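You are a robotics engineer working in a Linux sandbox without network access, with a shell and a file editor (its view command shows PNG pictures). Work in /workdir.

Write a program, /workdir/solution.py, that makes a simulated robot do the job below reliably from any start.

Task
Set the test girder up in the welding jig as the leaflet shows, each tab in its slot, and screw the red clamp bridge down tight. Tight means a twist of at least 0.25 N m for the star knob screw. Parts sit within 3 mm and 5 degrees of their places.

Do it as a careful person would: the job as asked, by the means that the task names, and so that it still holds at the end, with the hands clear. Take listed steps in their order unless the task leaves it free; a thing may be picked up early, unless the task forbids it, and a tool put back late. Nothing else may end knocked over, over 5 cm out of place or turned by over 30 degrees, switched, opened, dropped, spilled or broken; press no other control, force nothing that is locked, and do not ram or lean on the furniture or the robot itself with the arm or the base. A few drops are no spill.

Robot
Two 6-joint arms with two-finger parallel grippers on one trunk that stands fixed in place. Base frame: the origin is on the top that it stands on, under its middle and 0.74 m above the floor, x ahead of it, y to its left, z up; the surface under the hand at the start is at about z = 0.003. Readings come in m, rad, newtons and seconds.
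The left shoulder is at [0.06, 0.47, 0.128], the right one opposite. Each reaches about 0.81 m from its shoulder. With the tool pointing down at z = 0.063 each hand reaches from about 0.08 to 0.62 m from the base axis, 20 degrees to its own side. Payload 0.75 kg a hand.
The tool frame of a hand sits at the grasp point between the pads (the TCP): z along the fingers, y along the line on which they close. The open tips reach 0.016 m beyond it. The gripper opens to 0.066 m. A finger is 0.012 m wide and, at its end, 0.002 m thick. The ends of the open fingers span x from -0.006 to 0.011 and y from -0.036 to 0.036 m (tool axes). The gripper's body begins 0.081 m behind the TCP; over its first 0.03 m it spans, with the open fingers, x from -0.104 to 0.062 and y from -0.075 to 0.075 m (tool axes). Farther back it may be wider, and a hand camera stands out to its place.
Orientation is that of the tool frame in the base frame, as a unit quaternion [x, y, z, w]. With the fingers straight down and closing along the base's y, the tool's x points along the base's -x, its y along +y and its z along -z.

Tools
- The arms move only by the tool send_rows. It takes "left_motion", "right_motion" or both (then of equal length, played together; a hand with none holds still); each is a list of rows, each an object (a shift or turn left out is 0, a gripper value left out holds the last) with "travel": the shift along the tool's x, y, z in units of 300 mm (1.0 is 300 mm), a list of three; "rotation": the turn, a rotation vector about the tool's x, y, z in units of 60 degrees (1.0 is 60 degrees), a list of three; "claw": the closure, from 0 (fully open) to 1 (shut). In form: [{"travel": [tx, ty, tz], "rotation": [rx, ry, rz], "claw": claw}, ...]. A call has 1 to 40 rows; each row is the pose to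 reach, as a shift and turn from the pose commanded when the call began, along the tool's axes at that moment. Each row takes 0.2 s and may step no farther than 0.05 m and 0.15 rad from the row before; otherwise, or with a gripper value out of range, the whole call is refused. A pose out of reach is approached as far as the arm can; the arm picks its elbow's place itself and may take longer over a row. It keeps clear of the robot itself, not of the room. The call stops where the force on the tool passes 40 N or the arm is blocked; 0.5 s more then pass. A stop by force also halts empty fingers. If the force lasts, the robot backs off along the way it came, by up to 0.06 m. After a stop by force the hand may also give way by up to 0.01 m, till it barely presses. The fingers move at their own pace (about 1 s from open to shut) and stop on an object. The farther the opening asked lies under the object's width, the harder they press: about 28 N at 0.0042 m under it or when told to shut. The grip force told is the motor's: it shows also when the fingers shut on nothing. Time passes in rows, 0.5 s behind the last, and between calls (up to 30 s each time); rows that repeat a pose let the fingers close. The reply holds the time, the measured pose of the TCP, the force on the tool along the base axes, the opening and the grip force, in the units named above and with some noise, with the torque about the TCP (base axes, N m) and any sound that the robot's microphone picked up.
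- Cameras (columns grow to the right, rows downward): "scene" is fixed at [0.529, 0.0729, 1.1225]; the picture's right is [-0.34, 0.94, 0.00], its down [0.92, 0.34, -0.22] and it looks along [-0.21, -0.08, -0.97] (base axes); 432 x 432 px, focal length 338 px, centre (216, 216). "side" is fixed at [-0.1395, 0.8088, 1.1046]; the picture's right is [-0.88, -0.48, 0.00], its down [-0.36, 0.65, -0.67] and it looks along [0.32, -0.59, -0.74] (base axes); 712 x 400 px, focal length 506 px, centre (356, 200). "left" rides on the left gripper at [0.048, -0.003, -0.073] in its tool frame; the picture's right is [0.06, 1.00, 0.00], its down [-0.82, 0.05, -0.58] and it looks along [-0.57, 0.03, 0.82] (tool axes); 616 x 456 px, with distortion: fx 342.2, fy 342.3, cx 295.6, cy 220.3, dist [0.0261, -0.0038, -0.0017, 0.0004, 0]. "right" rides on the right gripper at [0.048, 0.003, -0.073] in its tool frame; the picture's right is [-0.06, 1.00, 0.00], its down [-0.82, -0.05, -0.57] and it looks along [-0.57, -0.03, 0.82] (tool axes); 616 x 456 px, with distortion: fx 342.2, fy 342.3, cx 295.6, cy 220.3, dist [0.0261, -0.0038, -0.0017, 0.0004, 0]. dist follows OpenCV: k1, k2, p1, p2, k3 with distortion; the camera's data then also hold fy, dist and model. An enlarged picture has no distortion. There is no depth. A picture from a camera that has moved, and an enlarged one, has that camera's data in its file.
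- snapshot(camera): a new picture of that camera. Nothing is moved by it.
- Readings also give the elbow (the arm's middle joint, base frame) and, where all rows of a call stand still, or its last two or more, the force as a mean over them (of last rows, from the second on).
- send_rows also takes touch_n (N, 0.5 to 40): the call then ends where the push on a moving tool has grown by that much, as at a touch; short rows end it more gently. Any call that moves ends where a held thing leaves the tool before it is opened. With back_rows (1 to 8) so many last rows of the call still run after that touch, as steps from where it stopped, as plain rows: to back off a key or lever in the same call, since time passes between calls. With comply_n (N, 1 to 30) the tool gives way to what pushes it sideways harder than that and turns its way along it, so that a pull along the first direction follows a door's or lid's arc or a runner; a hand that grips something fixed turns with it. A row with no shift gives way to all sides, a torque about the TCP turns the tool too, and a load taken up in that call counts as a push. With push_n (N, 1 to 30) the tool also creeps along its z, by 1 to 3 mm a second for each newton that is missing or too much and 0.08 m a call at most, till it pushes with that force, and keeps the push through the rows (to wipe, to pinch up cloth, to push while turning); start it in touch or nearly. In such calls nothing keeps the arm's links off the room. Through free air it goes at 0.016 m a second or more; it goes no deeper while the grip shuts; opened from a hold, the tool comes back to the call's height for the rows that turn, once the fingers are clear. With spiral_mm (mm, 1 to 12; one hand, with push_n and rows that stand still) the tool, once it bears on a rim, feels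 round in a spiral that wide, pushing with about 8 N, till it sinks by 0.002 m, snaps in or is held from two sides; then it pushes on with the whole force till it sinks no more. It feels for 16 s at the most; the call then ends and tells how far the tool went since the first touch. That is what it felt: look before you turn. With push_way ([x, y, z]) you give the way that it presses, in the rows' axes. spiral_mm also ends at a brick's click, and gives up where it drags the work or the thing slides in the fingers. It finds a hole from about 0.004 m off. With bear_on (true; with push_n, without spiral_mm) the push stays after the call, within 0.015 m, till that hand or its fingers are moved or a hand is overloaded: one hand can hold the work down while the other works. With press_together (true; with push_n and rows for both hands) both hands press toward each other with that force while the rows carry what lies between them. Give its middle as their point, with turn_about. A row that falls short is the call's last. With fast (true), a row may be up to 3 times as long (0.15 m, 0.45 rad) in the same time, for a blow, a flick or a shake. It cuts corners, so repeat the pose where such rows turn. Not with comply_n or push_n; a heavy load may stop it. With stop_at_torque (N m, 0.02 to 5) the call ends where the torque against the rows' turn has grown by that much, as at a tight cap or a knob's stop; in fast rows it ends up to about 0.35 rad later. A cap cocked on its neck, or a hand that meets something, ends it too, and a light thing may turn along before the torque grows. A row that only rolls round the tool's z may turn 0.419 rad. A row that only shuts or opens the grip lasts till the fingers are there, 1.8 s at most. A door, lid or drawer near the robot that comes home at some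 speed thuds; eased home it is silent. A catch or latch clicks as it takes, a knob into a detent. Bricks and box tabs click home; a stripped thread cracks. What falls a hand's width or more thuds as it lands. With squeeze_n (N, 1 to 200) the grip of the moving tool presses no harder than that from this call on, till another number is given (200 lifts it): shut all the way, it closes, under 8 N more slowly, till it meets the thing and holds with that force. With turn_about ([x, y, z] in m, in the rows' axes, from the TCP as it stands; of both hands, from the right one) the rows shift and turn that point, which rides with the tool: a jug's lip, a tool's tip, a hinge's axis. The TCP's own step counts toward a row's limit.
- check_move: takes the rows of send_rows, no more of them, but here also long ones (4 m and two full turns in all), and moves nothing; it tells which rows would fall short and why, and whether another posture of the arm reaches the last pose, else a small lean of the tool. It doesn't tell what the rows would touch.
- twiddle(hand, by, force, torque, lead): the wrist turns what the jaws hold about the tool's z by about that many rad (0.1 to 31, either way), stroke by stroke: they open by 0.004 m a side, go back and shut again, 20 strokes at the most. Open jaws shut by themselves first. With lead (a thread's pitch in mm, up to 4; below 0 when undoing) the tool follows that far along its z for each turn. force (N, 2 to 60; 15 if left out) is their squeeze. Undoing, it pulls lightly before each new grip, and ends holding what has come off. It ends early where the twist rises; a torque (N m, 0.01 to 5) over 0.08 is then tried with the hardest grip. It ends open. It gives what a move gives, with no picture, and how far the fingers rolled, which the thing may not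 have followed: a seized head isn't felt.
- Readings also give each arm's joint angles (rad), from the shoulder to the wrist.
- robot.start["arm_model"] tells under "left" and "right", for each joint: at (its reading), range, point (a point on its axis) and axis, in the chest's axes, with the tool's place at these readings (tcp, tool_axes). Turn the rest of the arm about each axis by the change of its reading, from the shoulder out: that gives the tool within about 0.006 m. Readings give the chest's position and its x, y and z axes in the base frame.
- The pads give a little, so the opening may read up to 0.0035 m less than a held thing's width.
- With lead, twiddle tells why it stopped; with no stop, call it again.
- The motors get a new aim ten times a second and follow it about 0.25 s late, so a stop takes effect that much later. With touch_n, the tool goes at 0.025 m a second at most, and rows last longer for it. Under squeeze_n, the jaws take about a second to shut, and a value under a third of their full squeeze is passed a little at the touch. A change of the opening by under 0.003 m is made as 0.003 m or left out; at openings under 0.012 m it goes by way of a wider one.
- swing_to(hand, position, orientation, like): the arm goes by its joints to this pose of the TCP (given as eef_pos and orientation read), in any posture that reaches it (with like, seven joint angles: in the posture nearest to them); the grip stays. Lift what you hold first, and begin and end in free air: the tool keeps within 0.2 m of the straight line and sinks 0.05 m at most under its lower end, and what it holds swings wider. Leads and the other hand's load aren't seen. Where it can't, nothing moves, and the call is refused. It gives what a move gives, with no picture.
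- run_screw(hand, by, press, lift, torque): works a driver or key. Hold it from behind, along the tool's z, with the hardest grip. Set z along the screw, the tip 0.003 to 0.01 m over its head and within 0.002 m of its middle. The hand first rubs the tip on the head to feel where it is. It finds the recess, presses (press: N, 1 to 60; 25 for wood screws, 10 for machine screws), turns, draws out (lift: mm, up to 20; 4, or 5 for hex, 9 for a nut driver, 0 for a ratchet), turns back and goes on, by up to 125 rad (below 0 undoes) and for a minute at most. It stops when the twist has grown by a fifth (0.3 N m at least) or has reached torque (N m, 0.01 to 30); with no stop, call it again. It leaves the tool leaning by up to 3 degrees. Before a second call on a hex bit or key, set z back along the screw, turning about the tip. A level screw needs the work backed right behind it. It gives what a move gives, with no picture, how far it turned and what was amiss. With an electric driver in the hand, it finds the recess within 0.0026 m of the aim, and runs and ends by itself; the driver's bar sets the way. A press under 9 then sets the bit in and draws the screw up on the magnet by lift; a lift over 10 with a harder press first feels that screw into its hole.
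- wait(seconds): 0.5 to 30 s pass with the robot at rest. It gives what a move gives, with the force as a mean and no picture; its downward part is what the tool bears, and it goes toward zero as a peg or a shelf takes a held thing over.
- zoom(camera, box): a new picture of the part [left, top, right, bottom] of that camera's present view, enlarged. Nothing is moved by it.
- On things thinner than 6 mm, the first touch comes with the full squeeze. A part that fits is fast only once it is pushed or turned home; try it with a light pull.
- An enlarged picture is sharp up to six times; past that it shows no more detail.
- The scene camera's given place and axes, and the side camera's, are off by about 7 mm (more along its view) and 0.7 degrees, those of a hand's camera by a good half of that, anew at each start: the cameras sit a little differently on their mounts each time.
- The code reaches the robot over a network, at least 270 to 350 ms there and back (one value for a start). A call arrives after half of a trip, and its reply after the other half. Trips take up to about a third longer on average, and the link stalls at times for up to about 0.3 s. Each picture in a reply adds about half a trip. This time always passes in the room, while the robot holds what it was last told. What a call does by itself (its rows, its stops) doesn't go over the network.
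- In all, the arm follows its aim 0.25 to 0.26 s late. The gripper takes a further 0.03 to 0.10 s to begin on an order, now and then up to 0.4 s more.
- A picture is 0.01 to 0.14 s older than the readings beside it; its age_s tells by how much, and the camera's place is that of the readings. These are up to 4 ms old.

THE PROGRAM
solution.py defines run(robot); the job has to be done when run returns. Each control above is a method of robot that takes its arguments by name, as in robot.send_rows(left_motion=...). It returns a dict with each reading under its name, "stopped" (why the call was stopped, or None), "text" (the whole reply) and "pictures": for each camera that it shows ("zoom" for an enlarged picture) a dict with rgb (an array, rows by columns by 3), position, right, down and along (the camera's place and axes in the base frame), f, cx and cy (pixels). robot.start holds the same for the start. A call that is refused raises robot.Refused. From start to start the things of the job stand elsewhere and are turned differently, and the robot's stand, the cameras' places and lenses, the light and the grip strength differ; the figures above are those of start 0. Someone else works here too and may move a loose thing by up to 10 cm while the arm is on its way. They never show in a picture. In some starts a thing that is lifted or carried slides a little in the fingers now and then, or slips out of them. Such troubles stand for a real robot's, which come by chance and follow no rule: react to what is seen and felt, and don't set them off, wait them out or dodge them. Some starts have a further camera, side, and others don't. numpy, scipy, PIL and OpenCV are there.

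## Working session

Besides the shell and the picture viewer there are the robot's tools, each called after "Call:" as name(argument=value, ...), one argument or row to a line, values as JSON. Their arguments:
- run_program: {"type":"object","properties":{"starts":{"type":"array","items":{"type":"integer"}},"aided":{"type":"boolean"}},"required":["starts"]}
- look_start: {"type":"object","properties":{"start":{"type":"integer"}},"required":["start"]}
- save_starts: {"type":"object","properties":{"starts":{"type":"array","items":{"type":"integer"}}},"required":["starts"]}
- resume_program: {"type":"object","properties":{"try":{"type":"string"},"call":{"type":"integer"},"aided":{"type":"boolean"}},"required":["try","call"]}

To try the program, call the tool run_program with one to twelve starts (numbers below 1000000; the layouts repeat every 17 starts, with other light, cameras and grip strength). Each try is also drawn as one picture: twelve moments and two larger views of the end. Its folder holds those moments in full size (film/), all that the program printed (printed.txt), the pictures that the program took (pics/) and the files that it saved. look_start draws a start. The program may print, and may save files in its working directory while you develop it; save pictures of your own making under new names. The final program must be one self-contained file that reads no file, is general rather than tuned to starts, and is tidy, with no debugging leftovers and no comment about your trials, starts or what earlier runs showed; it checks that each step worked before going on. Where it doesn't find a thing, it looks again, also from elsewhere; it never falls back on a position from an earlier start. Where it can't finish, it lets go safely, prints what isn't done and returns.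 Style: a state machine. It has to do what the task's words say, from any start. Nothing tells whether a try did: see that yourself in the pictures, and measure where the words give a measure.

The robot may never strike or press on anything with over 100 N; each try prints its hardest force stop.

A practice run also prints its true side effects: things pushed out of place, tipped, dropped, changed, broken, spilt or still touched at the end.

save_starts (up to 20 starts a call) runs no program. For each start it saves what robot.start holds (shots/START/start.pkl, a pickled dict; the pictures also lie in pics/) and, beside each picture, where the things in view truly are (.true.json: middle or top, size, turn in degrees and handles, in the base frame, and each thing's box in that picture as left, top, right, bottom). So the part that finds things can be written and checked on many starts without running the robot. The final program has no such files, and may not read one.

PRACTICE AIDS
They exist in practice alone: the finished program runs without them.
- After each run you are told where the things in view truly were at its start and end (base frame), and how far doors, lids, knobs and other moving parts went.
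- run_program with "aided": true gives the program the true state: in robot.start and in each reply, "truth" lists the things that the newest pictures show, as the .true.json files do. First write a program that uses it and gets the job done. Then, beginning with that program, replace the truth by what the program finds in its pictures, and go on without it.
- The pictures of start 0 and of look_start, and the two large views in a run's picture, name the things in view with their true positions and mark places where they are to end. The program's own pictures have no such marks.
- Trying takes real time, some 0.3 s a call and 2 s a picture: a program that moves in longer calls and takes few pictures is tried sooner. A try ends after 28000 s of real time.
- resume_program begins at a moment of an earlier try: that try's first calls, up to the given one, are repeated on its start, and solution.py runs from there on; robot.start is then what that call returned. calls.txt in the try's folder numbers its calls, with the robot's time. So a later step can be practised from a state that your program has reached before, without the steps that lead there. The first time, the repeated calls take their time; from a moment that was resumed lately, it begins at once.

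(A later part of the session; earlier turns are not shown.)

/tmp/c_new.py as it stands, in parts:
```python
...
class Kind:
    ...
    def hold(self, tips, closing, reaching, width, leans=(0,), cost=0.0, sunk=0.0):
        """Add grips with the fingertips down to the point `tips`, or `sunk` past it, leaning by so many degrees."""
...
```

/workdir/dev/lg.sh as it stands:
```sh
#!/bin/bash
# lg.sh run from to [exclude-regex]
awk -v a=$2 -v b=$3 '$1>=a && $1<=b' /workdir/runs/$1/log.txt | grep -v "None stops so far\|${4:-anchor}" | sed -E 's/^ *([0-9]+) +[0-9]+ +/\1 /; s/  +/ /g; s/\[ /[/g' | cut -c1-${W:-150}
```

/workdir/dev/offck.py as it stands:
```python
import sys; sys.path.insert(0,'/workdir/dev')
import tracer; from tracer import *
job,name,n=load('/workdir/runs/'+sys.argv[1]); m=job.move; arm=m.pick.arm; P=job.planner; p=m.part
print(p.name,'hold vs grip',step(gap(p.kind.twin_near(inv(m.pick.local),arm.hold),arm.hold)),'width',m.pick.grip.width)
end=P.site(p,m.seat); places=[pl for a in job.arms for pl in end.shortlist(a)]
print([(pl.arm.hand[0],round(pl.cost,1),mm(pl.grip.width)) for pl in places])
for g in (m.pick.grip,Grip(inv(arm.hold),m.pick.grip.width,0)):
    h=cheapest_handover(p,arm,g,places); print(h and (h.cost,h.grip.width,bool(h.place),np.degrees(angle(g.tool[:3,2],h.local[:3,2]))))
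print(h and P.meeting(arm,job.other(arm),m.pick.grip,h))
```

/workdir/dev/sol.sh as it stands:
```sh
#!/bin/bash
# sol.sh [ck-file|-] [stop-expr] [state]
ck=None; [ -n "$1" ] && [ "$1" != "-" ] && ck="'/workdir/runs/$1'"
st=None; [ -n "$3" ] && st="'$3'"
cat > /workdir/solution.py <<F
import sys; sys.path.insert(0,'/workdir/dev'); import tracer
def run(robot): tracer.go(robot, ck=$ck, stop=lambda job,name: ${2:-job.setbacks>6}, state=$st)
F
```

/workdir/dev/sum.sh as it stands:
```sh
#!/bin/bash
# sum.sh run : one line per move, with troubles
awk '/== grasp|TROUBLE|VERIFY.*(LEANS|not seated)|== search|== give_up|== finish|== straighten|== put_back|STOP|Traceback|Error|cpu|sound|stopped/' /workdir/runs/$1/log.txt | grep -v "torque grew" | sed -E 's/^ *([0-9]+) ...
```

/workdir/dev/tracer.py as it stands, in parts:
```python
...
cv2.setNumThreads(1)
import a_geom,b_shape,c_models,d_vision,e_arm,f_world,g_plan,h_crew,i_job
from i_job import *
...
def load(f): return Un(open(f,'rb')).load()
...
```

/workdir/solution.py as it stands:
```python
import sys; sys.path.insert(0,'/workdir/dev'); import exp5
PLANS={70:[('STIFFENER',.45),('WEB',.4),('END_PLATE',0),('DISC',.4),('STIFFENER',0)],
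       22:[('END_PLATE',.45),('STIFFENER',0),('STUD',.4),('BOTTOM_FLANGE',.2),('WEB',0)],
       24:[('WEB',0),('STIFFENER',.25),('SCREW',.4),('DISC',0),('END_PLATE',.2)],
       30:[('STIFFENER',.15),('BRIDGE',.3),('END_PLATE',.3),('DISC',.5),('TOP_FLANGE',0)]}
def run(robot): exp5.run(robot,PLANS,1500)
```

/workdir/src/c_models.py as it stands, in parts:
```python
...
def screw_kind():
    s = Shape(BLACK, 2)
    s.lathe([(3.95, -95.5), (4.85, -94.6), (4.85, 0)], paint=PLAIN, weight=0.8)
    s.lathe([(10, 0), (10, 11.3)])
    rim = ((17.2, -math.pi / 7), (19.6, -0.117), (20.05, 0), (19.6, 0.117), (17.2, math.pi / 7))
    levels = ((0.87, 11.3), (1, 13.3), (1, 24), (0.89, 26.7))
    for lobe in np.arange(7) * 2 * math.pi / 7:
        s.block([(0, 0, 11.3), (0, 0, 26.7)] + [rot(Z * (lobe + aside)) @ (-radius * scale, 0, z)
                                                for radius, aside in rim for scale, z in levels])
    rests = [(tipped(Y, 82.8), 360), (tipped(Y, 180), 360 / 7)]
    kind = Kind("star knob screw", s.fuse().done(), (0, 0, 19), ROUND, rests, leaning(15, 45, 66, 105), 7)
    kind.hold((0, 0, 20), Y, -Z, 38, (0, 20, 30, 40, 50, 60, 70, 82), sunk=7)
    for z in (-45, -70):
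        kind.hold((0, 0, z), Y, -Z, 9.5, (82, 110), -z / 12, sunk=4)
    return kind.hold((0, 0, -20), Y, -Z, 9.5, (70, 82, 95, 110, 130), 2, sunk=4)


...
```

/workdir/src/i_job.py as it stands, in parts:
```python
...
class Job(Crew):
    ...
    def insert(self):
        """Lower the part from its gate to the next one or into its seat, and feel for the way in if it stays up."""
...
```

```bash
cd /workdir; cp -r src src_v8; python - <<'E'
import sys; sys.path.insert(0,'dev'); from ed import *
sub('c_models','''        kind.hold((0, 0, z), Y, -Z, 9.5, (82, 110), -z / 12, sunk=4)
''','''        kind.hold((0, 0, z), Y, -Z, 9.5, (82, 90, 110), -z / 12, sunk=4)
''')
E
python dev/offck.py 027_start24/ck/0172_offer.pkl; (python dev/far.py 17 18 19 20 21 22 23 24 > /tmp/far1.txt 2>&1 &); python dev/far.py 25 26 27 28 29 30 31 32 > /tmp/far2.txt 2>&1; sleep 5; cat /tmp/far1.txt /tmp/far2.txt
```

```text
star knob screw hold vs grip [0.2 0.  0.9] [-0.   0.4  0.1]° width 0.0095
[('r', np.float64(0.1), np.float64(38.0)), ('r', np.float64(0.1), np.float64(38.0)), ('r', np.float64(0.2), np.float64(38.0)), ('r', np.float64(0.3), np.float64(38.0)), ('r', np.float64(0.5), np.float64(38.0)), ('r', np.float64(0.7), np.float64(38.0)), ('r', np.float64(0.7), np.float64(38.0)), ('r', np.float64(1.0), np.float64(38.0))]
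(np.float64(15.729786005959424), 0.0095, False, np.float64(118.0243206736047))
(np.float64(15.733199798417388), 0.0095, False, np.float64(119.62992099127705))
[<g_plan.Stance object at 0x7f088a78d310>, <g_plan.Stance object at 0x7f088a78d3b0>]
L0 BRL 2+17s 93!366mm | 72 | 94 92 91 90 89 86 | 70(344,-486,19 t82) 58(336,-241,45 t68)
L1 BRL 2+17s 82!478mm | 70!22mm | 92!23mm 91!21mm 87!21mm 84!21mm 84!22mm 81!21mm | 69(545,-182,24 t80) 63(257,10,138 t16)
L2 BRL 2+16s 89!344mm | 68 | 80 79 79 79 77 76 | 67(477,-481,19 t82) 61(537,-352,19 t82)
L3 BRL 2+16s 83!348mm!t89/0 | 70!24mm | 89!25mm 89!24mm 88!24mm 86!20mm 86!23mm 85!21mm | 72(382,-481,19 t83) 67(186,-325,23 t80)
L4 BRL 2+14s 86!214mm | 67 | 84 84 83 76 69 55 | 66(439,-652,21 t81) 64(376,-264,23 t80)
L5 BRL 2+13s 89!218mm | 72 | 85 83 83 81 76 74 | 79(432,-99,20 t82) 74(415,-421,19 t82)
L6 BRL 2+12s 98!320mm | 50 | 97 93 84 81 81 78 | 89(442,-346,121 t1) 71(505,-268,19 t82)
L8 BRL 2+12s 97!344mm | 74!22mm | 95!23mm 91!21mm 89!22mm 87!21mm 86!20mm 74!20mm | 82(359,-354,24 t79) 76(522,-208,20 t82)
L9 BRL 2+13s 90 | 72 | 89 85 84 84!91mm 84 78 | 82(378,-179,23 t80) 76(523,-361,19 t82)
L10 BRL 2+15s 95!462mm | 69 | 89 87 85 85 72 - | 81(439,-321,20 t82) 81(488,-137,19 t84)
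L11 BRL 2+15s 83!221mm | 72 | 93!20mm 92!20mm 91!20mm 88 88 71 | 72(395,-447,20 t82) 69(428,70,22 t81)
L12 BRL 2+12s 91!294mm | 75!30mm | 91!31mm 91!33mm 90!27mm 89!29mm 89!27mm 89!28mm | 79(407,-394,19 t83) 64(333,-109,22 t81)
L13 BRL 2+13s 90!651mm | 68!20mm | 87!22mm 86!21mm 84 80 79 78 | 73(188,-303,19 t83) 64(222,-159,19 t83)
L14 BRL 2+16s 81!230mm | 69!20mm | 89!20mm 88!21mm 87!20mm 82!21mm 82!21mm 77!21mm | 82(130,-251,19 t82) 73(359,-450,20 t81)
L15 BRL 2+15s 87!286mm | 71 | 90 89 85 82 79 75 | 82(311,-29,19 t83) 72(488,-239,21 t81)
```

```bash
cd /workdir; cat /tmp/far1.txt | tail -1; python - <<'E'
import json,glob
for n in (0,9):
  d={}
  for f in glob.glob(f'/workdir/shots/{n}/pics/*.true.json'):
    for t in json.load(open(f))['things']: d[(t['name'],tuple(t['centre']))]=t
  print([k for k in d if 'disc' not in k[0] and 'plate' not in k[0] and 'stiff' not in k[0]])
E
```

```text
L7 BRL 2+14s 91!342mm | 71 | 88 87 84 84 81 78 | 75(235,-322,20 t82) 74(180,-230,20 t82)
[('dark bottom flange', (0.226, 0.335, 0.023)), ('bright top flange', (0.316, 0.335, 0.023)), ('brass earth stud', (0.452, -0.249, 0.058))]
[('dark bottom flange', (0.226, 0.335, 0.023)), ('bright top flange', (0.316, 0.335, 0.023)), ('brass earth stud', (0.452, -0.249, 0.058)), ('red clamp bridge', (0.033, -0.181, 0.043))]
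```

```bash
cd /workdir; dev/sol.sh - "job.setbacks>12"; cat solution.py
```

```text
import sys; sys.path.insert(0,'/workdir/dev'); import tracer
def run(robot): tracer.go(robot, ck=None, stop=lambda job,name: job.setbacks>12, state=None)
```

Call:
run_program(
  starts=[102,103,106,110],
  aided=true,
)

```text
start 102: the program ran to its end; ended at 1111 s after 531 calls; force stops 0; side effects: gd rib3 is still touched; picture: runs/028_start102/film.png
truly, at the start (base frame, m): dark bottom flange middle [0.226, 0.335, 0.023], turned -90.0 degrees; bright top flange middle [0.316, 0.335, 0.023], turned -90.0 degrees; long web plate middle [0.385, 0.335, 0.04], turned -90.0 degrees; narrow stiffener middle [0.452, 0.447, 0.037], turned -90.0 degrees; narrow stiffener middle [0.452, 0.402, 0.037], turned -90.0 degrees; narrow stiffener middle [0.452, 0.357, 0.037], turned -90.0 degrees; narrow stiffener middle [0.452, 0.312, 0.037], turned -90.0 degrees; girder end plate middle [0.452, 0.267, 0.037], turned -90.0 degrees; girder end plate middle [0.452, 0.222, 0.037], turned -90.0 degrees; yellow stop disc middle [0.084, -0.136, 0.017], turned 58.0 degrees; yellow stop disc middle [0.586, -0.384, 0.017], turned -176.0 degrees; yellow stop disc middle [0.214, -0.43, 0.017], turned -158.0 degrees; yellow stop disc middle [0.302, -0.494, 0.017], turned 121.0 degrees; yellow stop disc middle [0.456, -0.096, 0.017], turned 162.0 degrees; yellow stop disc middle [0.58, -0.317, 0.017], turned 161.0 degrees; brass earth stud middle [0.452, -0.249, 0.058], turned -90.0 degrees
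truly, at the end (base frame, m): dark bottom flange middle [0.277, 0.0, 0.033], turned -90.0 degrees; bright top flange middle [0.316, 0.335, 0.023], turned -90.0 degrees; long web plate middle [0.278, -0.001, 0.066], turned -90.0 degrees; narrow stiffener middle [0.293, 0.028, 0.063], turned -89.0 degrees; narrow stiffener middle [0.452, 0.402, 0.037], turned -90.0 degrees; narrow stiffener middle [0.452, 0.357, 0.037], turned -90.0 degrees; narrow stiffener middle [0.395, 0.288, 0.067], turned -180.0 degrees; girder end plate middle [0.452, 0.267, 0.037], turned -90.0 degrees; girder end plate middle [0.452, 0.222, 0.037], turned -90.0 degrees; yellow stop disc middle [0.278, 0.125, 0.027], turned -33.0 degrees; yellow stop disc middle [0.228, -0.075, 0.027], turned -86.0 degrees; yellow stop disc middle [0.278, -0.125, 0.027], turned -113.0 degrees; yellow stop disc middle [0.328, -0.075, 0.027], turned -178.0 degrees; yellow stop disc middle [0.328, 0.075, 0.027], turned 178.0 degrees; yellow stop disc middle [0.228, 0.075, 0.027], turned -109.0 degrees; brass earth stud middle [0.328, -0.125, 0.042], turned -60.0 degrees
Trouble: the stiffener does not go into its seat
Trouble: the stiffener is not where it should be in the fingers
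Trouble: the stiffener is not where it should be in the fingers
Trouble: the stiffener is not where it should be in the fingers
Trouble: the stiffener is not where it should be in the fingers
Trouble: the stiffener is not where it should be in the fingers
Trouble: the stiffener is not where it should be in the fingers
Trouble: the stiffener is not where it should be in the fingers
Trouble: the stiffener is not where it should be in the fingers
Trouble: the stiffener is not where it should be in the fingers
Trouble: the stiffener is not where it should be in the fingers
Trouble: the stiffener is not where it should be in the fingers
Trouble: the stiffener is not where it should be in the fingers
calls 531 real 1279 s cpu 87 s seated 10

start 103: the program ran to its end; ended at 2335 s after 1031 calls; force stops 1, the hardest at 40 N; side effects: gd screw1 is still touched; picture: runs/028_start103/film.png
truly, at the start (base frame, m): dark bottom flange middle [0.226, 0.485, 0.023], turned -90.0 degrees; bright top flange middle [0.316, 0.485, 0.023], turned -90.0 degrees; long web plate middle [0.385, 0.485, 0.04], turned -90.0 degrees; narrow stiffener middle [0.452, 0.597, 0.037], turned -90.0 degrees; narrow stiffener middle [0.452, 0.552, 0.037], turned -90.0 degrees; narrow stiffener middle [0.452, 0.507, 0.037], turned -90.0 degrees; narrow stiffener middle [0.452, 0.462, 0.037], turned -90.0 degrees; girder end plate middle [0.452, 0.417, 0.037], turned -90.0 degrees; girder end plate middle [0.452, 0.372, 0.037], turned -90.0 degrees; yellow stop disc middle [0.137, 0.057, 0.017], turned -103.0 degrees; yellow stop disc middle [0.102, -0.268, 0.017], turned 12.0 degrees; yellow stop disc middle [0.202, -0.346, 0.017], turned 136.0 degrees; yellow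 stop disc middle [0.408, 0.256, 0.017], turned -24.0 degrees; yellow stop disc middle [0.113, -0.178, 0.017], turned 92.0 degrees; yellow stop disc middle [0.171, -0.272, 0.017], turned 100.0 degrees; brass earth stud middle [0.452, -0.099, 0.058], turned -90.0 degrees
truly, at the end (base frame, m): dark bottom flange middle [0.279, 0.149, 0.033], turned -90.0 degrees; bright top flange middle [0.28, 0.149, 0.099], turned 90.0 degrees; long web plate middle [0.279, 0.149, 0.066], turned 90.0 degrees; narrow stiffener middle [0.264, 0.121, 0.063], turned 90.0 degrees; narrow stiffener middle [0.264, 0.177, 0.063], turned -90.0 degrees; narrow stiffener middle [0.294, 0.121, 0.063], turned 89.0 degrees; narrow stiffener middle [0.294, 0.177, 0.063], turned -90.0 degrees; girder end plate middle [0.278, 0.053, 0.063], turned -90.0 degrees; girder end plate middle [0.279, 0.245, 0.063], turned -90.0 degrees; yellow stop disc middle [0.328, 0.225, 0.027], turned -149.0 degrees; yellow stop disc middle [0.278, 0.025, 0.027], turned -13.0 degrees; yellow stop disc middle [0.328, 0.075, 0.027], turned 149.0 degrees; yellow stop disc middle [0.278, 0.275, 0.027], turned -39.0 degrees; yellow stop disc middle [0.228, 0.225, 0.027], turned 3.0 degrees; yellow stop disc middle [0.228, 0.075, 0.027], turned -141.0 degrees; brass earth stud middle [0.328, 0.025, 0.042], turned -46.0 degrees
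Trouble: the web is no longer where it was
Trouble: the star knob screw is not where it should be in the fingers
Trouble: the star knob screw is not where it should be in the fingers
Trouble: the star knob screw is not where it should be in the fingers
Trouble: the star knob screw is not where it should be in the fingers
Trouble: the star knob screw is not where it should be in the fingers
Trouble: the star knob screw is not where it should be in the fingers
Trouble: the star knob screw is not where it should be in the fingers
Trouble: the star knob screw is not where it should be in the fingers
Trouble: the star knob screw is not where it should be in the fingers
Trouble: the star knob screw is not where it should be in the fingers
Trouble: the star knob screw is not where it should be in the fingers
Trouble: the star knob screw is not where it should be in the fingers
calls 1031 real 2674 s cpu 311 s seated 17

start 106: the program ran to its end; ended at 2042 s after 870 calls; force stops 0; side effects: none; picture: runs/028_start106/film.png
truly, at the start (base frame, m): dark bottom flange middle [0.176, 0.185, 0.023], turned -90.0 degrees; bright top flange middle [0.266, 0.185, 0.023], turned -90.0 degrees; long web plate middle [0.335, 0.185, 0.04], turned -90.0 degrees; narrow stiffener middle [0.402, 0.297, 0.037], turned -90.0 degrees; narrow stiffener middle [0.402, 0.252, 0.037], turned -90.0 degrees; narrow stiffener middle [0.402, 0.207, 0.037], turned -90.0 degrees; narrow stiffener middle [0.402, 0.162, 0.037], turned -90.0 degrees; girder end plate middle [0.402, 0.117, 0.037], turned -90.0 degrees; girder end plate middle [0.402, 0.072, 0.037], turned -90.0 degrees; yellow stop disc middle [0.357, -0.074, 0.017], turned -39.0 degrees; yellow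 stop disc middle [0.5, -0.501, 0.017], turned 94.0 degrees; yellow stop disc middle [0.375, -0.333, 0.017], turned -15.0 degrees; yellow stop disc middle [0.276, -0.328, 0.021], turned 1.0 degrees; yellow stop disc middle [0.576, -0.476, 0.017], turned 173.0 degrees; yellow stop disc middle [0.277, -0.678, 0.017], turned 4.0 degrees; brass earth stud middle [0.402, -0.399, 0.058], turned -90.0 degrees
truly, at the end (base frame, m): dark bottom flange middle [0.229, -0.151, 0.033], turned -90.0 degrees; bright top flange middle [0.266, 0.185, 0.023], turned -90.0 degrees; long web plate middle [0.229, -0.151, 0.066], turned 90.0 degrees; narrow stiffener middle [0.335, 0.133, 0.032], turned -180.0 degrees; narrow stiffener middle [0.213, -0.123, 0.063], turned -90.0 degrees; narrow stiffener middle [0.245, -0.123, 0.063], turned -90.0 degrees; narrow stiffener middle [0.213, -0.179, 0.063], turned 89.0 degrees; girder end plate middle [0.402, 0.117, 0.037], turned -90.0 degrees; girder end plate middle [0.402, 0.072, 0.037], turned -90.0 degrees; yellow stop disc middle [0.178, -0.225, 0.027], turned -39.0 degrees; yellow stop disc middle [0.228, -0.275, 0.027], turned 69.0 degrees; yellow stop disc middle [0.278, -0.225, 0.027], turned -45.0 degrees; yellow stop disc middle [0.178, -0.075, 0.027], turned 49.0 degrees; yellow stop disc middle [0.278, -0.075, 0.027], turned -127.0 degrees; yellow stop disc middle [0.228, -0.025, 0.027], turned 19.0 degrees; brass earth stud middle [0.278, -0.275, 0.042], turned -60.0 degrees
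Trouble: the stop disc is no longer where it was
calls 870 real 2318 s cpu 383 s seated 12

start 110: the program ran to its end; ended at 732 s after 327 calls; force stops 0; side effects: gd stop5 is still touched; picture: runs/028_start110/film.png
truly, at the start (base frame, m): dark bottom flange middle [0.226, 0.485, 0.023], turned -90.0 degrees; bright top flange middle [0.316, 0.485, 0.023], turned -90.0 degrees; long web plate middle [0.385, 0.485, 0.04], turned -90.0 degrees; narrow stiffener middle [0.452, 0.597, 0.037], turned -90.0 degrees; narrow stiffener middle [0.452, 0.552, 0.037], turned -90.0 degrees; narrow stiffener middle [0.452, 0.507, 0.037], turned -90.0 degrees; narrow stiffener middle [0.452, 0.462, 0.037], turned -90.0 degrees; girder end plate middle [0.452, 0.417, 0.037], turned -90.0 degrees; girder end plate middle [0.452, 0.372, 0.037], turned -90.0 degrees; yellow stop disc middle [0.386, 0.184, 0.017], turned -9.0 degrees; yellow stop disc middle [0.3, -0.175, 0.023], turned -90.0 degrees; yellow stop disc middle [0.086, -0.047, 0.017], turned -140.0 degrees; yellow stop disc middle [0.231, -0.03, 0.015], turned 4.0 degrees; yellow stop disc middle [0.478, 0.012, 0.017], turned 98.0 degrees; yellow stop disc middle [0.154, -0.147, 0.017], turned -2.0 degrees; brass earth stud middle [0.452, -0.099, 0.058], turned -90.0 degrees
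truly, at the end (base frame, m): dark bottom flange middle [0.226, 0.485, 0.023], turned -90.0 degrees; bright top flange middle [0.316, 0.485, 0.023], turned -90.0 degrees; long web plate middle [0.385, 0.485, 0.04], turned -90.0 degrees; narrow stiffener middle [0.452, 0.597, 0.037], turned -90.0 degrees; narrow stiffener middle [0.452, 0.552, 0.037], turned -90.0 degrees; narrow stiffener middle [0.452, 0.507, 0.037], turned -90.0 degrees; narrow stiffener middle [0.452, 0.462, 0.037], turned -90.0 degrees; girder end plate middle [0.452, 0.417, 0.037], turned -90.0 degrees; girder end plate middle [0.452, 0.372, 0.037], turned -90.0 degrees; yellow stop disc middle [0.278, 0.275, 0.027], turned -38.0 degrees; yellow stop disc middle [0.3, -0.175, 0.023], turned -90.0 degrees; yellow stop disc middle [0.086, -0.047, 0.017], turned -140.0 degrees; yellow stop disc middle [0.231, -0.03, 0.015], turned 4.0 degrees; yellow stop disc middle [0.478, 0.012, 0.017], turned 98.0 degrees; yellow stop disc middle [0.304, -0.099, 0.049], turned 28.0 degrees; brass earth stud middle [0.452, -0.099, 0.058], turned -90.0 degrees
Trouble: the fingers do not get down to the stop disc
Trouble: the fingers do not get down to the stop disc
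Trouble: the fingers do not get down to the stop disc
Trouble: the fingers do not get down to the stop disc
Trouble: the fingers do not get down to the stop disc
Trouble: the stop disc does not go into its seat
Trouble: the stop disc does not go into its seat
Trouble: the stop disc does not go into its seat
calls 327 real 790 s cpu 62 s seated 1
```

```bash
cd /workdir; for r in 028_start102 028_start103 028_start106 028_start110; do echo "== $r"; W=105 dev/sum.sh $r | uniq -f1 | head -70; done
```

```text
== 028_start102
13 cpu 16 s
55 R disc [308 -483 27] -> jig [50 -75 0] lean 0/0 c0.2
92 R disc [220 -419 27] -> jig [0 -125 0] lean 0/0 c0.3
123 R disc [592 -372 27] -> jig [-50 -75 0] lean 10/10 c0.4
156 R disc [586 -306 27] -> jig [-50 75 0] lean 19/20 c0.6
195 R disc [460 -85 27] -> jig [50 75 0] lean 19/20 c0.8
234 R disc [88 -127 27] -> jig [0 125 0] lean 31/29 c1.3
272 R brass stud [457 -238 79] -> jig [50 -125 0] lean 0/0 c0.2
305 L bottom flange [228 344 22] -> jig [0 0 0] lean 0/0 c0.4
342 L web [387 345 40] -> jig [0 0 6] lean 9/10 c0.4
384 L stiffener [453 458 40] -> jig [16 28 6] lean 0/0 c0.3
421 L stiffener [454 323 40] -> jig [-16 28 6] lean 0/0 c0.4
488 !! TROUBLE the stiffener does not go into its seat
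489 == put_back 
497 !! TROUBLE the stiffener is not where it should be in the fingers
498 == put_back 
500 !! TROUBLE the stiffener is not where it should be in the fingers
501 == put_back 
504 !! TROUBLE the stiffener is not where it should be in the fingers
505 == put_back 
507 !! TROUBLE the stiffener is not where it should be in the fingers
508 == put_back 
510 !! TROUBLE the stiffener is not where it should be in the fingers
511 == put_back 
513 !! TROUBLE the stiffener is not where it should be in the fingers
514 == put_back 
516 !! TROUBLE the stiffener is not where it should be in the fingers
517 == put_back 
519 !! TROUBLE the stiffener is not where it should be in the fingers
520 == put_back 
522 !! TROUBLE the stiffener is not where it should be in the fingers
523 == put_back 
525 !! TROUBLE the stiffener is not where it should be in the fingers
526 == put_back 
528 !! TROUBLE the stiffener is not where it should be in the fingers
529 == put_back 
531 !! TROUBLE the stiffener is not where it should be in the fingers
531 STOP
== 028_start103
13 cpu 20 s
80 cpu 76 s
82 L disc [403 253 27] -> jig [0 125 0] lean 0/0 c0.1
118 L disc [133 54 27] -> jig [50 75 0] lean 20/20 c0.7
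149 R disc [198 -349 27] -> jig [50 -75 0] lean 10/9 c3.1
202 R disc [166 -275 27] -> jig [-50 -75 0] lean 0/0 c3.5
246 call send_rows {'push_n': 7, 'push_way': [0.0, 0.02, 1.0], 'spiral_mm': 2.5} stopped in row 3 (R hand
257 R disc [109 -181 27] -> jig [-50 75 0] lean 49/49 c5.8
303 cpu 19 s
303 R screw [259 -13 106] -> block [0 -76 103] lean 24/0 c0.4
360 VERIFY screw not seated [0.3 -2.1 -3.2] [-0.4 0.1 -0 ]°
363 R disc [97 -271 27] -> jig [0 -125 0] lean 19/20 c0.7
402 R brass stud [448 -102 80] -> jig [50 -125 0] lean 19/20 c0.4
436 L bottom flange [221 482 22] -> jig [0 0 0] lean 30/29 c1.2
475 L web [380 482 40] -> jig [0 0 6] lean 0/0 c0.3
478 !! TROUBLE the web is no longer where it was
482 L web [380 482 40] -> jig [0 0 6] lean 0/0 c0.3
525 L stiffener [447 460 40] -> jig [16 28 6] lean 0/0 c0.2
570 L stiffener [447 505 40] -> jig [16 -28 6] lean 0/0 c0.2
608 L stiffener [447 550 39] -> jig [-16 28 6] lean 0/0 c0.3
648 L stiffener [447 595 39] -> jig [-16 -28 6] lean 0/0 c0.4
698 L end plate [447 369 40] -> jig [0 96 6] lean 0/0 c0.2
736 L end plate [447 414 40] -> jig [0 -96 6] lean 0/0 c0.3
771 L top flange [311 482 23] -> jig [0 0 66] lean 0/0 c0.3
805 R clamp bridge [377 -311 78] -> block [-170 -60 26] lean 0/0 c0.2
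824 VERIFY clamp bridge not seated [2.4 -1.5 -0.6] [-0.2 0.2 -0.2]°
827 L clamp bridge [280 -165 103] -> jig [0 0 0] lean 50/49 c1.7
870 cpu 15 s
870 R screw [447 -178 120] -> jig [-50 0 94] lean 39/40 c1.7
923 !! TROUBLE the screw is not where it should be in the fingers
924 == put_back 
955 VERIFY screw not seated [1.2 -0.4 -1.5] [0.3 0 -0 ]°
964 cpu 18 s
964 R screw [448 -178 120] -> jig [-50 0 94] lean 49/50 c1.8
998 !! TROUBLE the screw is not where it should be in the fingers
999 == put_back 
1003 !! TROUBLE the screw is not where it should be in the fingers
1004 == put_back 
1006 !! TROUBLE the screw is not where it should be in the fingers
1007 == put_back 
1009 !! TROUBLE the screw is not where it should be in the fingers
1010 == put_back 
1012 !! TROUBLE the screw is not where it should be in the fingers
1013 == put_back 
1015 !! TROUBLE the screw is not where it should be in the fingers
1016 == put_back 
1018 !! TROUBLE the screw is not where it should be in the fingers
1019 == put_back 
1022 !! TROUBLE the screw is not where it should be in the fingers
1023 == put_back 
1025 !! TROUBLE the screw is not where it should be in the fingers
1026 == put_back 
1028 !! TROUBLE the screw is not where it should be in the fingers
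1029 == put_back 
1031 !! TROUBLE the screw is not where it should be in the fingers
1031 STOP
== 028_start106
13 cpu 17 s
56 R disc [493 -499 27] -> jig [50 -75 0] lean 0/0 c0.2
59 !! TROUBLE the disc is no longer where it was
63 R disc [368 -332 27] -> jig [50 -75 0] lean 1/0 c0.2
104 cpu 8 s
104 R disc [513 -616 21] -> jig [0 -125 0] lean 42/10 c0.4
143 R disc [569 -474 27] -> jig [50 75 0] lean 1/0 c0.3
184 R disc [349 -73 27] -> jig [-50 -75 0] lean 1/0 c0.3
217 R disc [270 -676 27] -> jig [0 125 0] lean 8/10 c0.4
250 cpu 12 s
253 R disc [268 -317 21] -> jig [-50 75 0] lean 33/-1 c9.1
267 L disc [318 201 206] -> jig [-50 75 0] lean 36/29 c9.1
306 R brass stud [396 -397 78] -> jig [50 -125 0] lean 0/0 c0.1
340 L bottom flange [167 186 22] -> jig [0 0 0] lean 29/29 c1.9
377 L web [326 186 40] -> jig [0 0 6] lean 40/40 c1.5
419 L stiffener [393 164 40] -> rack [159 -45 10] lean 0/0 c0.2
450 VERIFY stiffener not seated [0.3 0.5 0.5] [-0.2 0.3 0.4]°
453 R stiffener [326 142 40] -> jig [16 -28 6] lean 39/40 c1.6
489 L stiffener [394 208 39] -> rack [159 -45 10] lean 0/0 c0.2
531 VERIFY stiffener not seated [0.3 0.6 0.5] [-0.2 0.2 0.3]°
534 R stiffener [327 142 40] -> jig [16 28 6] lean 39/40 c1.6
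577 cpu 25 s
581 R stiffener [236 -178 66] -> jig [-16 -28 6] lean 0/0 c0.5
619 L stiffener [393 254 40] -> rack [159 -45 10] lean 0/0 c0.2
656 VERIFY stiffener not seated [0.3 0.6 0.5] [-0.2 0.3 0.3]°
659 R stiffener [327 142 40] -> jig [16 -28 6] lean 39/40 c1.6
695 cpu 12 s
699 R stiffener [236 -178 66] -> jig [-16 28 6] lean 0/0 c0.5
735 L stiffener [393 299 40] -> rack [159 -45 10] lean 0/0 c0.2
773 call send_rows {'push_n': 7, 'push_way': [-0.0, -0.01, 1.0], 'spiral_mm': 2.5} stopped in row 3 (L ha
784 VERIFY stiffener not seated [-0.7 3.6 1.1] [5.6 -7.2 1 ]°
792 cpu 15 s
792 == search 
819 cpu 56 s
823 == search 
860 cpu 73 s
864 cpu 9 s
864 == search 
870 STOP
== 028_start110
13 cpu 21 s
55 L disc [378 178 26] -> jig [0 125 0] lean 0/0 c0.2
86 R disc [297 -180 32] -> jig [0 -125 0] lean 10/10 c0.4
93 !! TROUBLE the fingers do not get down to the disc
99 R disc [296 -180 32] -> jig [0 -125 0] lean 9/10 c0.5
106 !! TROUBLE the fingers do not get down to the disc
111 R disc [296 -181 32] -> jig [0 -125 0] lean 19/20 c0.5
117 !! TROUBLE the fingers do not get down to the disc
123 R disc [296 -181 33] -> jig [0 -125 0] lean 19/20 c0.5
130 !! TROUBLE the fingers do not get down to the disc
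136 R disc [296 -180 32] -> jig [0 -125 0] lean 0/0 c0.6
143 !! TROUBLE the fingers do not get down to the disc
149 R disc [150 -154 27] -> jig [0 -125 0] lean 20/20 c0.7
218 !! TROUBLE the disc does not go into its seat
219 == put_back 
274 !! TROUBLE the disc does not go into its seat
275 == put_back 
327 !! TROUBLE the disc does not go into its seat
327 STOP
```

```bash
cd /workdir; W=170 dev/lg.sh 028_start110 83 100; echo ....; W=170 dev/lg.sh 028_start110 149 190
```

```text
84 track l+r stop disc True g1 m155/163 s0.70 a148 st1.1 [-0.2 -0.1 -0.2] [-0.2 0.4 30.7]° at [267.9 267.8 37.1] ERR [-0.4 -0.5 -0.2] tilt 0/0
84 VERIFY stop disc seated [-0.2 -0.4 0. ] [0. 0. 0.]°
84 == choose 
84 == inspect right stop disc [296. -181. 33.] -> jig [0. -125. 0.] lean 9/10 cost 0.4
85 follow right 1 miss [2. -0.2 0.1] [0.1 0.2 -0.1]° at [278. -217. 183.] w66.0 F [7. 10. 0.]
86 track r clamp bridge None g0 m-inf s0.00 a0 st0.0 at [177.4 -283.5 78.9] 
86 find 1 stop disc 1.0s 0.81[296. -180. 32.] t0 ERR [0. 1.2 -1.4] tilt 0/0
86 track r stop disc True g0 m37 s0.75 a41 st0.1 [0.1 0.2 -0.4] [0.4 -0.2 0. ]° at [296.6 -180.1 31.5] ERR [0.2 1.4 -1.8] tilt 0/1
86 == grasp right stop disc [297. -180. 32.] -> jig [0. -125. 0.] lean 10/10 cost 0.4
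87 follow right 1 miss [0.1 -0.6 -1.2] [-0.3 0. 0. ]° at [293. -189. 87.] w66.0 F [1. 2. 6.]
88 claw right 60.8 -> 60.9 moved [-0.8 0.4 -2. ] [0. 0.4 0. ]°
89 track r stop disc True g0 m79/74 s0.70 a81 st1.7 [-0.8 -2.3 2.2] [-0.9 0.8 0. ]° at [295.9 -182.3 33.7] ERR [-0.7 -0.9 0.3] tilt 0/0
90 follow right 3 miss [-1.3 1.7 -0.9] [0.2 0.3 0.3]° at [294. -182. 65.] w60.9 F [1. 2. 5.]
92 advance right 2 short 14.0 miss [-2.2 -0.3 13.9] [0.2 -0.2 0.4]° w60.9 F [-3. -7. 21.]
93 advance right 1 short 13.9 miss [-2.1 -0.2 13.9] [0.3 -0.3 0.8]° w60.9 F [-4. -9. 29.]
93 !! TROUBLE the fingers do not get down to the stop disc
93 == recover 
94 call wait {'seconds': 1} None 
95 claw right 60.9 -> 60.9 moved [0. 0. 0.] [0. 0. 0.]°
96 follow right 2 miss [-0.4 0.3 1.4] [-0. -0.2 -0.3]° at [290. -188. 106.] w60.9 F [-0. -0. -8.]
96 == choose 
96 == inspect right stop disc [296. -182. 34.] -> jig [0. -125. 0.] lean 10/10 cost 0.5
97 follow right 1 miss [0.1 -0.1 0.8] [0.1 -0.4 0.2]° at [267. -209. 184.] w60.9 F [-0. -1. -7.]
98 claw right 66.0 -> 66.0 moved [-0.3 0.1 1.7] [-0. -0. -0.]°
99 track r clamp bridge None g0 m-2 s0.70 a4 st0.4 at [177.4 -283.5 78.9] 
99 find 1 stop disc 1.0s 0.81[296. -180. 32.] t0 ERR [-0. 1.1 -1.5] tilt 0/1
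99 track r stop disc True g0 m34 s0.74 a38 st0.0 [-0. -0. 0.1] [0. 0. 0.]° at [296.4 -180.3 31.9] ERR [-0. 1.1 -1.4] tilt 0/1
99 == grasp right stop disc [296. -180. 32.] -> jig [0. -125. 0.] lean 9/10 cost 0.5
100 follow right 1 miss [0.5 0.5 -0.7] [0.3 0.1 0.2]° at [309. -174. 87.] w66.0 F [-8. -9. 0.]
....
149 track r stop disc True g0 m23 s0.80 a25 st1.4 [0.3 1.1 -0. ] [-2.8 2.2 -0. ]° at [81. -54.7 27.3] ERR [0.4 1.7 0. ] tilt 0/1
149 find 1 stop disc 0.8s 0.81[150. -154. 26.] t0 ERR [-0.5 1.6 -0.9] tilt 0/1
149 track r stop disc True g0 m47 s0.74 a50 st0.0 [-0. 0. -0.] [0. 0. -0.]° at [149.7 -153.9 26.3] ERR [-0.5 1.6 -1. ] tilt 0/1
149 == grasp right stop disc [150. -154. 27.] -> jig [0. -125. 0.] lean 20/20 cost 0.7
150 follow right 1 miss [0.2 0.9 -0.4] [0.2 0.1 0. ]° at [176. -155. 79.] w66.0 F [2. 2. 5.]
151 claw right 60.8 -> 60.9 moved [0. -0.4 -1.2] [0. -0.2 0.2]°
152 track r stop disc True g0 m122/117 s0.87 a103 st1.4 [-0.4 -1.5 0.9] [-0.3 -0.8 -0. ]° at [149.5 -155.5 28. ] ERR [-0.7 -0.1 0.7] tilt 0/0
153 follow right 3 miss [-0.7 0.6 0.6] [0.1 0.1 0. ]° at [165. -155. 57.] w60.9 F [2. 2. 6.]
157 advance right 4 short 0.2 miss [-1.3 -0. 0.6] [-0. 0.2 -0.1]° w60.9 F [1. 2. 4.]
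158 claw right 0.0 -> 39.1 moved [-0. 0.1 -0.5] [0. -0.1 0.1]°
159 follow right 1 miss [0.1 -1. -0.8] [-0.2 -0.2 0.4]° at [157. -156. 57.] w39.1 F [-1. -1. -10.]
159 == carry 
160 track r stop disc True g0 m93/90/89/87 s0.83 a84 st2.8 [0.2 0.9 1.2] [-0.6 -0.4 -0. ]° at [149.7 -155.8 47.4] ERR [-1.4 -0.5 1.1] tilt 1/1
160 HOLD [-0. 0.7 -1.6] [0.5 -0.5 0.3]°
161 follow right 2 miss [-0.1 -1.6 -2.6] [-0.1 0.1 0.1]° at [277. 12. 88.] w39.1 F [-9. -14. -1.]
162 follow left 1 miss [1.6 1.7 -1.7] [0.5 -0.2 -0. ]° at [296. 166. 138.] w60.9 F [-6. 4. -1.]
163 claw left 66.0 -> 65.6 moved [1.6 -1.3 1.1] [-0.5 -0.3 0.1]°
165 track r+l stop disc True g0 m159/155/153/151 s0.74 a145 st0.6 [-0.1 0.3 -0.1] [0.1 0.4 0. ]° at [272.2 18.9 79.6] ERR [-0.5 -0.4 0.3] tilt 1/0
165 GAUGE toes [1. 0.8 42.6] turn [0.1 -0.1 0.3] hold [0.5 2. -0.4] [-0.1 0.3 0.1]°
165 == line_up 
166 follow right 3 miss [-0.3 -0.4 0.3] [-0.2 0.1 -0.1]° at [275. 10. 71.] w39.1 F [1. 2. 4.]
168 track r+l stop disc True g0 m127/123/120/120 s0.69 a132 st4.3 [-1.2 -1.3 -0.7] [-0. 0.1 -0. ]° at [270.3 16.5 61.7] ERR [-0.5 0.2 0.4] tilt 1/0
168 GAUGE toes [-1.2 -1.7 24.7] turn [-0.3 0.2 -0.1] hold [-0.8 -1.4 0.4] [0.1 0.1 0.1]°
169 follow right 3 miss [-0.4 -0.1 -0.3] [-0.1 -0.1 0.1]° at [275. 12. 71.] w39.1 F [1. 3. 2.]
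171 track r+l stop disc True g0 m130/124/123/121 s0.67 a129 st1.2 [-0.7 0.1 0. ] [0.1 -0. 0. ]° at [271.1 18. 61.7] ERR [-0.6 -0.3 0.4] tilt 0/0
171 GAUGE toes [-0.2 -0.2 24.7] turn [-0. -0.1 0.1] hold [-0.1 0.1 -0.1] [-0.1 0.1 -0. ]°
171 == insert 
173 advance right 2 short 19.2 miss [1. 0.2 19.2] [0.3 0.2 -0.4]° w39.1 F [4. 4. 11.]
175 track r+l stop disc True g0 m143/139/136/136 s0.72 a134 st1.5 [-0.9 0.2 0.1] [-0. 0.3 0. ]° at [272. 18.6 56.7] ERR [-0.8 0.3 0.4] tilt 1/1
175 GAUGE toes [0.5 0.6 19.7] turn [0.3 0.4 -0.4] hold [0.7 -0.2 -0. ] [0.2 0.2 0. ]°
176 follow right 1 miss [0.9 0.6 -0.2] [-0.1 0.2 -0.3]° at [277. 13. 71.] w39.1 F [-2. -2. -8.]
178 track r+l stop disc True g0 m144/140/138/137 s0.71 a136 st1.8 [-0.3 -0.3 -0.3] [-1.3 0.2 0. ]° at [273.1 19.4 61.7] ERR [-0.8 -0.2 -0.6] tilt 1/1
178 GAUGE toes [1.4 0.7 24.7] turn [-1.1 0.7 -0.7] hold [-0.3 0. -0.1] [0.9 -0.9 0.3]°
178 == line_up 
179 follow right 3 miss [-0.5 -0.2 -0.7] [-0.1 0.1 -0.2]° at [275. 12. 70.] w39.1 F [1. 2. 2.]
181 track r+l stop disc True g0 m131/126/124/123 s0.67 a130 st1.5 [-0.4 -0.1 -0.6] [-0.3 -0.7 0. ]° at [271. 17.7 60.9] ERR [-0.6 -0.7 -0.4] tilt 1/1
181 GAUGE toes [0. -0.6 23.9] turn [-0.5 -0.7 -0.2] hold [-0.3 0.1 0.3] [-0.2 -0.8 -0.1]°
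181 == insert 
183 advance right 2 short 19.5 miss [0.2 0.2 19.5] [0.4 0.2 -0.3]° w39.1 F [6. 4. 13.]
184 call send_rows {'push_n': 7, 'push_way': [-0.37, -0.03, 0.93], 'spiral_mm': 2.5} None the right tool went since the first touch: [0.0016, -0.0042, 0.0002]
185 sync right OK [-0.1 -0.1 0.1] [0. -0. 0.1]°
187 track r+l stop disc True g0 m146/144/141/141 s0.71 a138 st2.1 [-0.7 -0. -0. ] [1.5 1.5 0. ]° at [273.3 14.2 57.3] ERR [-0.8 -0.6 0.1] tilt 5/3
187 GAUGE toes [1.1 -2.6 20.4] turn [2.9 1.7 -1.8] hold [0.3 0. 0.1] [-0.1 2. 0.1]°
188 follow right 1 miss [1.7 1.2 1. ] [0.4 -0.4 -0.2]° at [279. 9. 72.] w39.1 F [4. 6. -6.]
190 track r+l stop disc True g0 m147/142/139/139 s0.72 a137 st1.3 [-0.6 -0.2 0.1] [0.2 0.4 0. ]° at [275. 15.5 63.5] ERR [-0. -0.2 -0.8] tilt 5/4
190 GAUGE toes [2.9 -1. 26.6] turn [3.6 1.6 -2. ] hold [0.1 -0.2 -0.5] [0. 0.3 0. ]°
190 == line_up 
```

```bash
cd /workdir; cat dev/show.py; ls runs/028_start110/fit | awk -F_ '$1>=83 && $1<=180' | tr '\n' ' '
```

```text
"""show.py run out cols size item...   item = call[:raw]; draws the last fit of that call, cropped round the part"""
import sys,glob,os; sys.path[:0]=['/workdir/dev']
import tracer; from tracer import *
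from util import draw,mont,filepic
def picfile(run,n):
    calls=[int(l.split()[0]) for l in open(f'/workdir/runs/{run}/calls.txt') if l.split()[-1] in('snapshot','zoom')]
    fs=sorted([f for f in glob.glob(f'/workdir/runs/{run}/pics/*.png') if not os.path.basename(f).startswith('000')],key=lambda f:int(os.path.basename(f).split('_')[0]))
    return fs[calls.index(n)-len(calls)]
def view_of(run,f):
    d=load(f); v=d['view']; n=int(os.path.basename(f)[:4])
    p=filepic(picfile(run,n)); w=View(p); v.rgb,v.smooth,v.grain=w.rgb,w.smooth,w.grain
    return d,v
def crop(run,item,size,half=None):
    n,*opt=item.split(':'); tag=[o for o in opt if o not in('raw','all','full')]
    fs=sorted(glob.glob(f'/workdir/runs/{run}/fit/{int(n):04d}_{tag[0] if tag else "track"}*.pkl'),key=lambda f:('seated' not in f,os.path.getmtime(f))) or glob.glob(f'/workdir/runs/{run}/fit/{int(n):04d}_*.pkl')
    d,v=view_of(run,fs[-1]); B=d['bodies']; sc=3
    v.rgb0=v.rgb; g=np.clip(v.rgb/255,0,1)**0.65*255; v.rgb=g
    if 'raw' in opt or not B: im=cv2.resize(g[:,:,::-1].astype(np.uint8),None,fx=sc,fy=sc,interpolation=cv2.INTER_CUBIC)
    elif 'all' in opt: im=draw(v,[b for b in B+d['others'] if len(b.shape.samples)],[],sc)
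    else: im=draw(v,B,d['others'],sc)
    if B and 'full' not in opt:
        px=v.project(apply(B[0].pose,B[0].shape.hull))*sc; px=np.clip(px,0,(im.shape[1],im.shape[0])); c=(px.min(0)+px.max(0))/2; h=min(np.ptp(px,axis=0).max()*0.62+20,im.shape[0]/2)
        c=np.clip(c,h,(im.shape[1]-h,im.shape[0]-h)); im=im[int(c[1]-h):int(c[1]+h),int(c[0]-h):int(c[0]+h)]
    return cv2.resize(im,(size,size*im.shape[0]//im.shape[1]),interpolation=cv2.INTER_AREA)
if __name__=='__main__':
    run,cols,size=sys.argv[1],int(sys.argv[2]),int(sys.argv[3]); items=sys.argv[4:]
    mont([crop(run,i,size) for i in items],'/tmp/s.png',cols,None,items)
0083_anchor.pkl 0083_track_disc.pkl 0084_anchor.pkl 0084_track_disc.pkl 0086_anchor.pkl 0086_find_disc.pkl 0086_track_bridge.pkl 0086_track_disc.pkl 0089_anchor.pkl 0089_track_disc.pkl 0099_anchor.pkl 0099_find_disc.pkl 0099_track_bridge.pkl 0099_track_disc.pkl 0102_anchor.pkl 0102_track_disc.pkl 0111_anchor.pkl 0111_find_disc.pkl 0111_track_bridge.pkl 0111_track_disc.pkl 0114_anchor.pkl 0114_track_disc.pkl 0123_anchor.pkl 0123_find_disc.pkl 0123_track_bridge.pkl 0123_track_disc.pkl 0126_anchor.pkl 0126_track_disc.pkl 0136_anchor.pkl 0136_find_disc.pkl 0136_track_bridge.pkl 0136_track_disc.pkl 0139_anchor.pkl 0139_track_disc.pkl 0149_anchor.pkl 0149_find_disc.pkl 0149_track_disc.pkl 0152_anchor.pkl 0152_track_disc.pkl 0160_anchor.pkl 0160_track_disc.pkl 0164_anchor.pkl 0164_track_disc.pkl 0165_anchor.pkl 0165_track_disc.pkl 0167_anchor.pkl 0167_track_disc.pkl 0168_anchor.pkl 0168_track_disc.pkl 0170_anchor.pkl 0170_track_disc.pkl 0171_anchor.pkl 0171_track_disc.pkl 0174_anchor.pkl 0174_track_disc.pkl 0175_anchor.pkl 0175_track_disc.pkl 0177_anchor.pkl 0177_track_disc.pkl 0178_anchor.pkl 0178_track_disc.pkl 0180_anchor.pkl 0180_track_disc.pkl 
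```

```bash
cd /workdir; python dev/show.py 028_start110 3 480 86:full:raw 89:full:raw 152:full:raw 174:full:raw 175:full:raw 175:full:all
```

```text
(no output)
```

View /tmp/s.png

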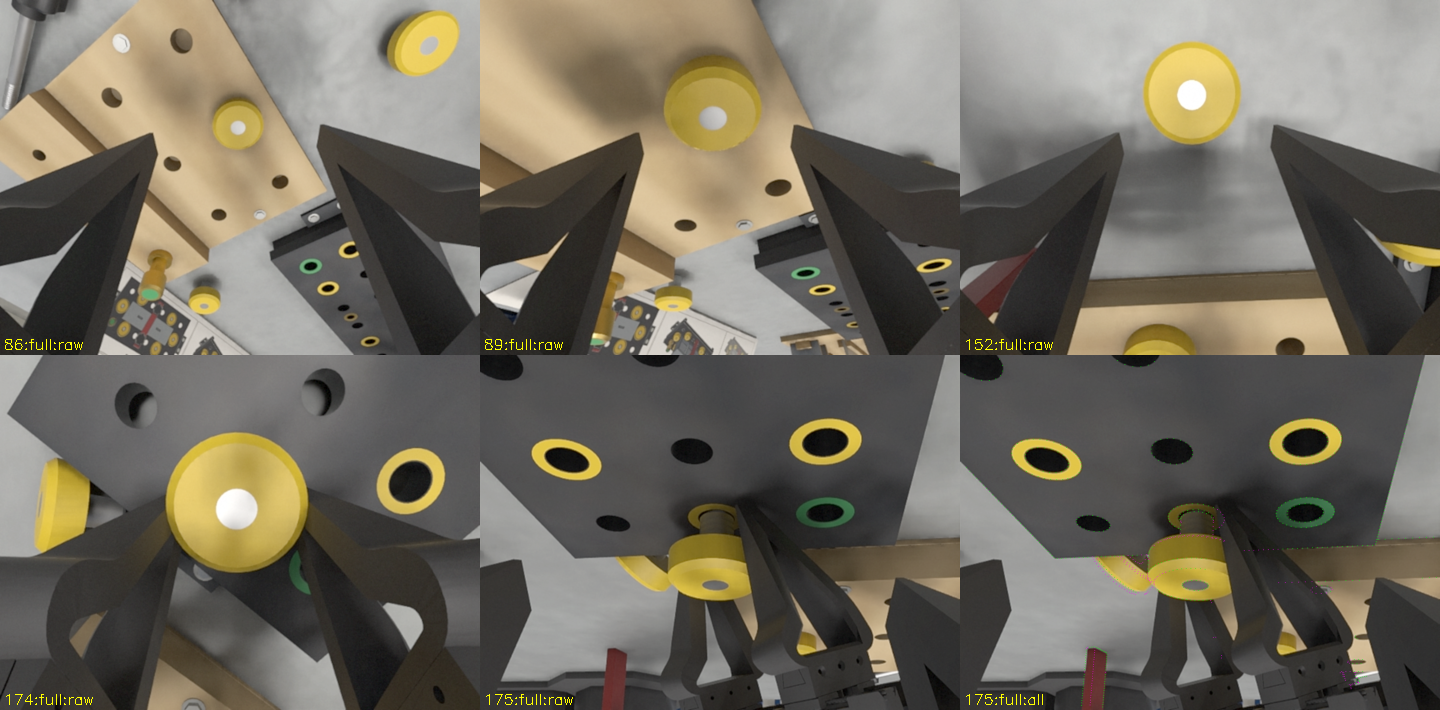

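```bash
cd /workdir; grep -H "fingers" runs/02[2378]_*/log.txt | grep -v TROUBLE | sed -E 's/runs\///; s/\/log.txt://; s/  +/ /g' | awk '{$2="";$3="";$4="";print}' | awk 'NR%3==0 || /110/' | cut -c1-110
```

```text
022_start68    left True s0.98 a103 [ 1.2 0.1 -0.9] [-0.8 -0. -0.1]°
022_start68    right True s0.92 a102 [2.1 1.9 6. ] [-0.2 0.3 -0.1]°
022_start69    left True s0.96 a103 [-0.3 -0.1 0.1] [-0.4 0. -0. ]°
022_start69    right True s0.90 a93 [ 1.4 0.2 -4.9] [-0.3 0. 0.1]°
022_start70    left True s0.97 a107 [-5.9 4. 3.7] [ 0.2 -0.1 -0.2]°
022_start70    right True s0.96 a100 [ 0.5 0.5 -3. ] [-0. -0.2 0. ]°
022_start71    left True s0.96 a102 [ 0.6 -3.7 -0.1] [-0.1 0.1 0.2]°
022_start71    right True s0.89 a91 [ 7.5 0.1 -2.9] [ 0.1 -0.2 0.3]°
023_start85    left True s0.98 a98 [ 4.3 4.4 -5.3] [0.1 0.1 0. ]°
023_start85    right True s0.94 a98 [ 1.4 1.8 -3.5] [-0.3 -0. 0.3]°
023_start86    left True s0.98 a101 [ 1.3 -2.1 -2.6] [-0.4 0.3 -0. ]°
023_start86    right True s0.92 a106 [-11.3 -1.3 6.5] [0.4 0. 0. ]°
023_start89    left True s0.94 a101 [2.8 0.2 2.3] [ 0.1 0. -0. ]°
023_start89    right True s0.93 a101 [0.2 0.5 1.5] [0.1 0.2 0.2]°
023_start93    left True s0.98 a106 [ 0.8 -0.8 2.9] [-0.4 0.1 -0.3]°
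023_start93    right True s0.86 a92 [5. 2.3 0.6] [ 0.6 -0.1 0.2]°
027_start22    left True s0.98 a109 [ 0.8 -4. 6. ] [ 0.4 0. -0.1]°
027_start22    right True s0.94 a101 [-0.8 -1.5 -0.8] [ 0.4 0. -0.3]°
027_start24    left True s0.97 a109 [-0.6 3.2 7.6] [-0.1 -0.3 0.3]°
027_start24    right True s0.95 a100 [ 0.1 -0.7 -3.2] [ 0.1 -0.1 0.2]°
027_start30    left True s0.98 a104 [-0.2 0.8 -0.5] [-0.3 0.3 0.3]°
027_start30    right True s0.94 a102 [0.9 1.8 1.9] [ 0. -0. 0.1]°
027_start70    left True s0.97 a107 [-5.9 4. 3.7] [ 0.2 -0.1 -0.2]°
027_start70    right True s0.96 a100 [ 0.5 0.5 -3. ] [-0. -0.2 0. ]°
028_start102    left True s0.98 a105 [ 0.2 -6.8 1.2] [-0.2 0.2 0. ]°
028_start102    right True s0.94 a99 [ 1.7 -3.3 -1.5] [ 0.5 -0. -0.4]°
028_start103    left True s0.97 a109 [-2.6 2.9 8.7] [-0.1 0.5 0.2]°
028_start103    right True s0.89 a88 [ 7. 4.3 -7. ] [ 0.1 0.3 -0. ]°
028_start106    left True s0.98 a103 [ 1.4 2.2 -0.6] [ 0.2 0.4 -0.3]°
028_start106    right True s0.90 a94 [ 1.7 0.2 -3.1] [-0.1 -0.1 -0. ]°
028_start110    left True s0.97 a77 [ 3. 5.9 -0.7] [-0.2 0.3 -0. ]°
028_start110    left True s0.98 a93 [ 3.1 6.1 -1.1] [-0.2 0.4 0.1]°
028_start110    left True s0.98 a102 [ 2.9 6.3 -0.8] [-0.1 0.4 0.3]°
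028_start110    right True s0.65 a60 [ 3.9 -0.5 5.1] [0.2 0. 0. ]°
028_start110    right False s0.38 a42 [ 3.9 -0.5 5.1] [0.2 0. 0. ]°
028_start110    right False s0.08 a9 [ 3.9 -0.5 5.1] [0.2 0. 0. ]°
```

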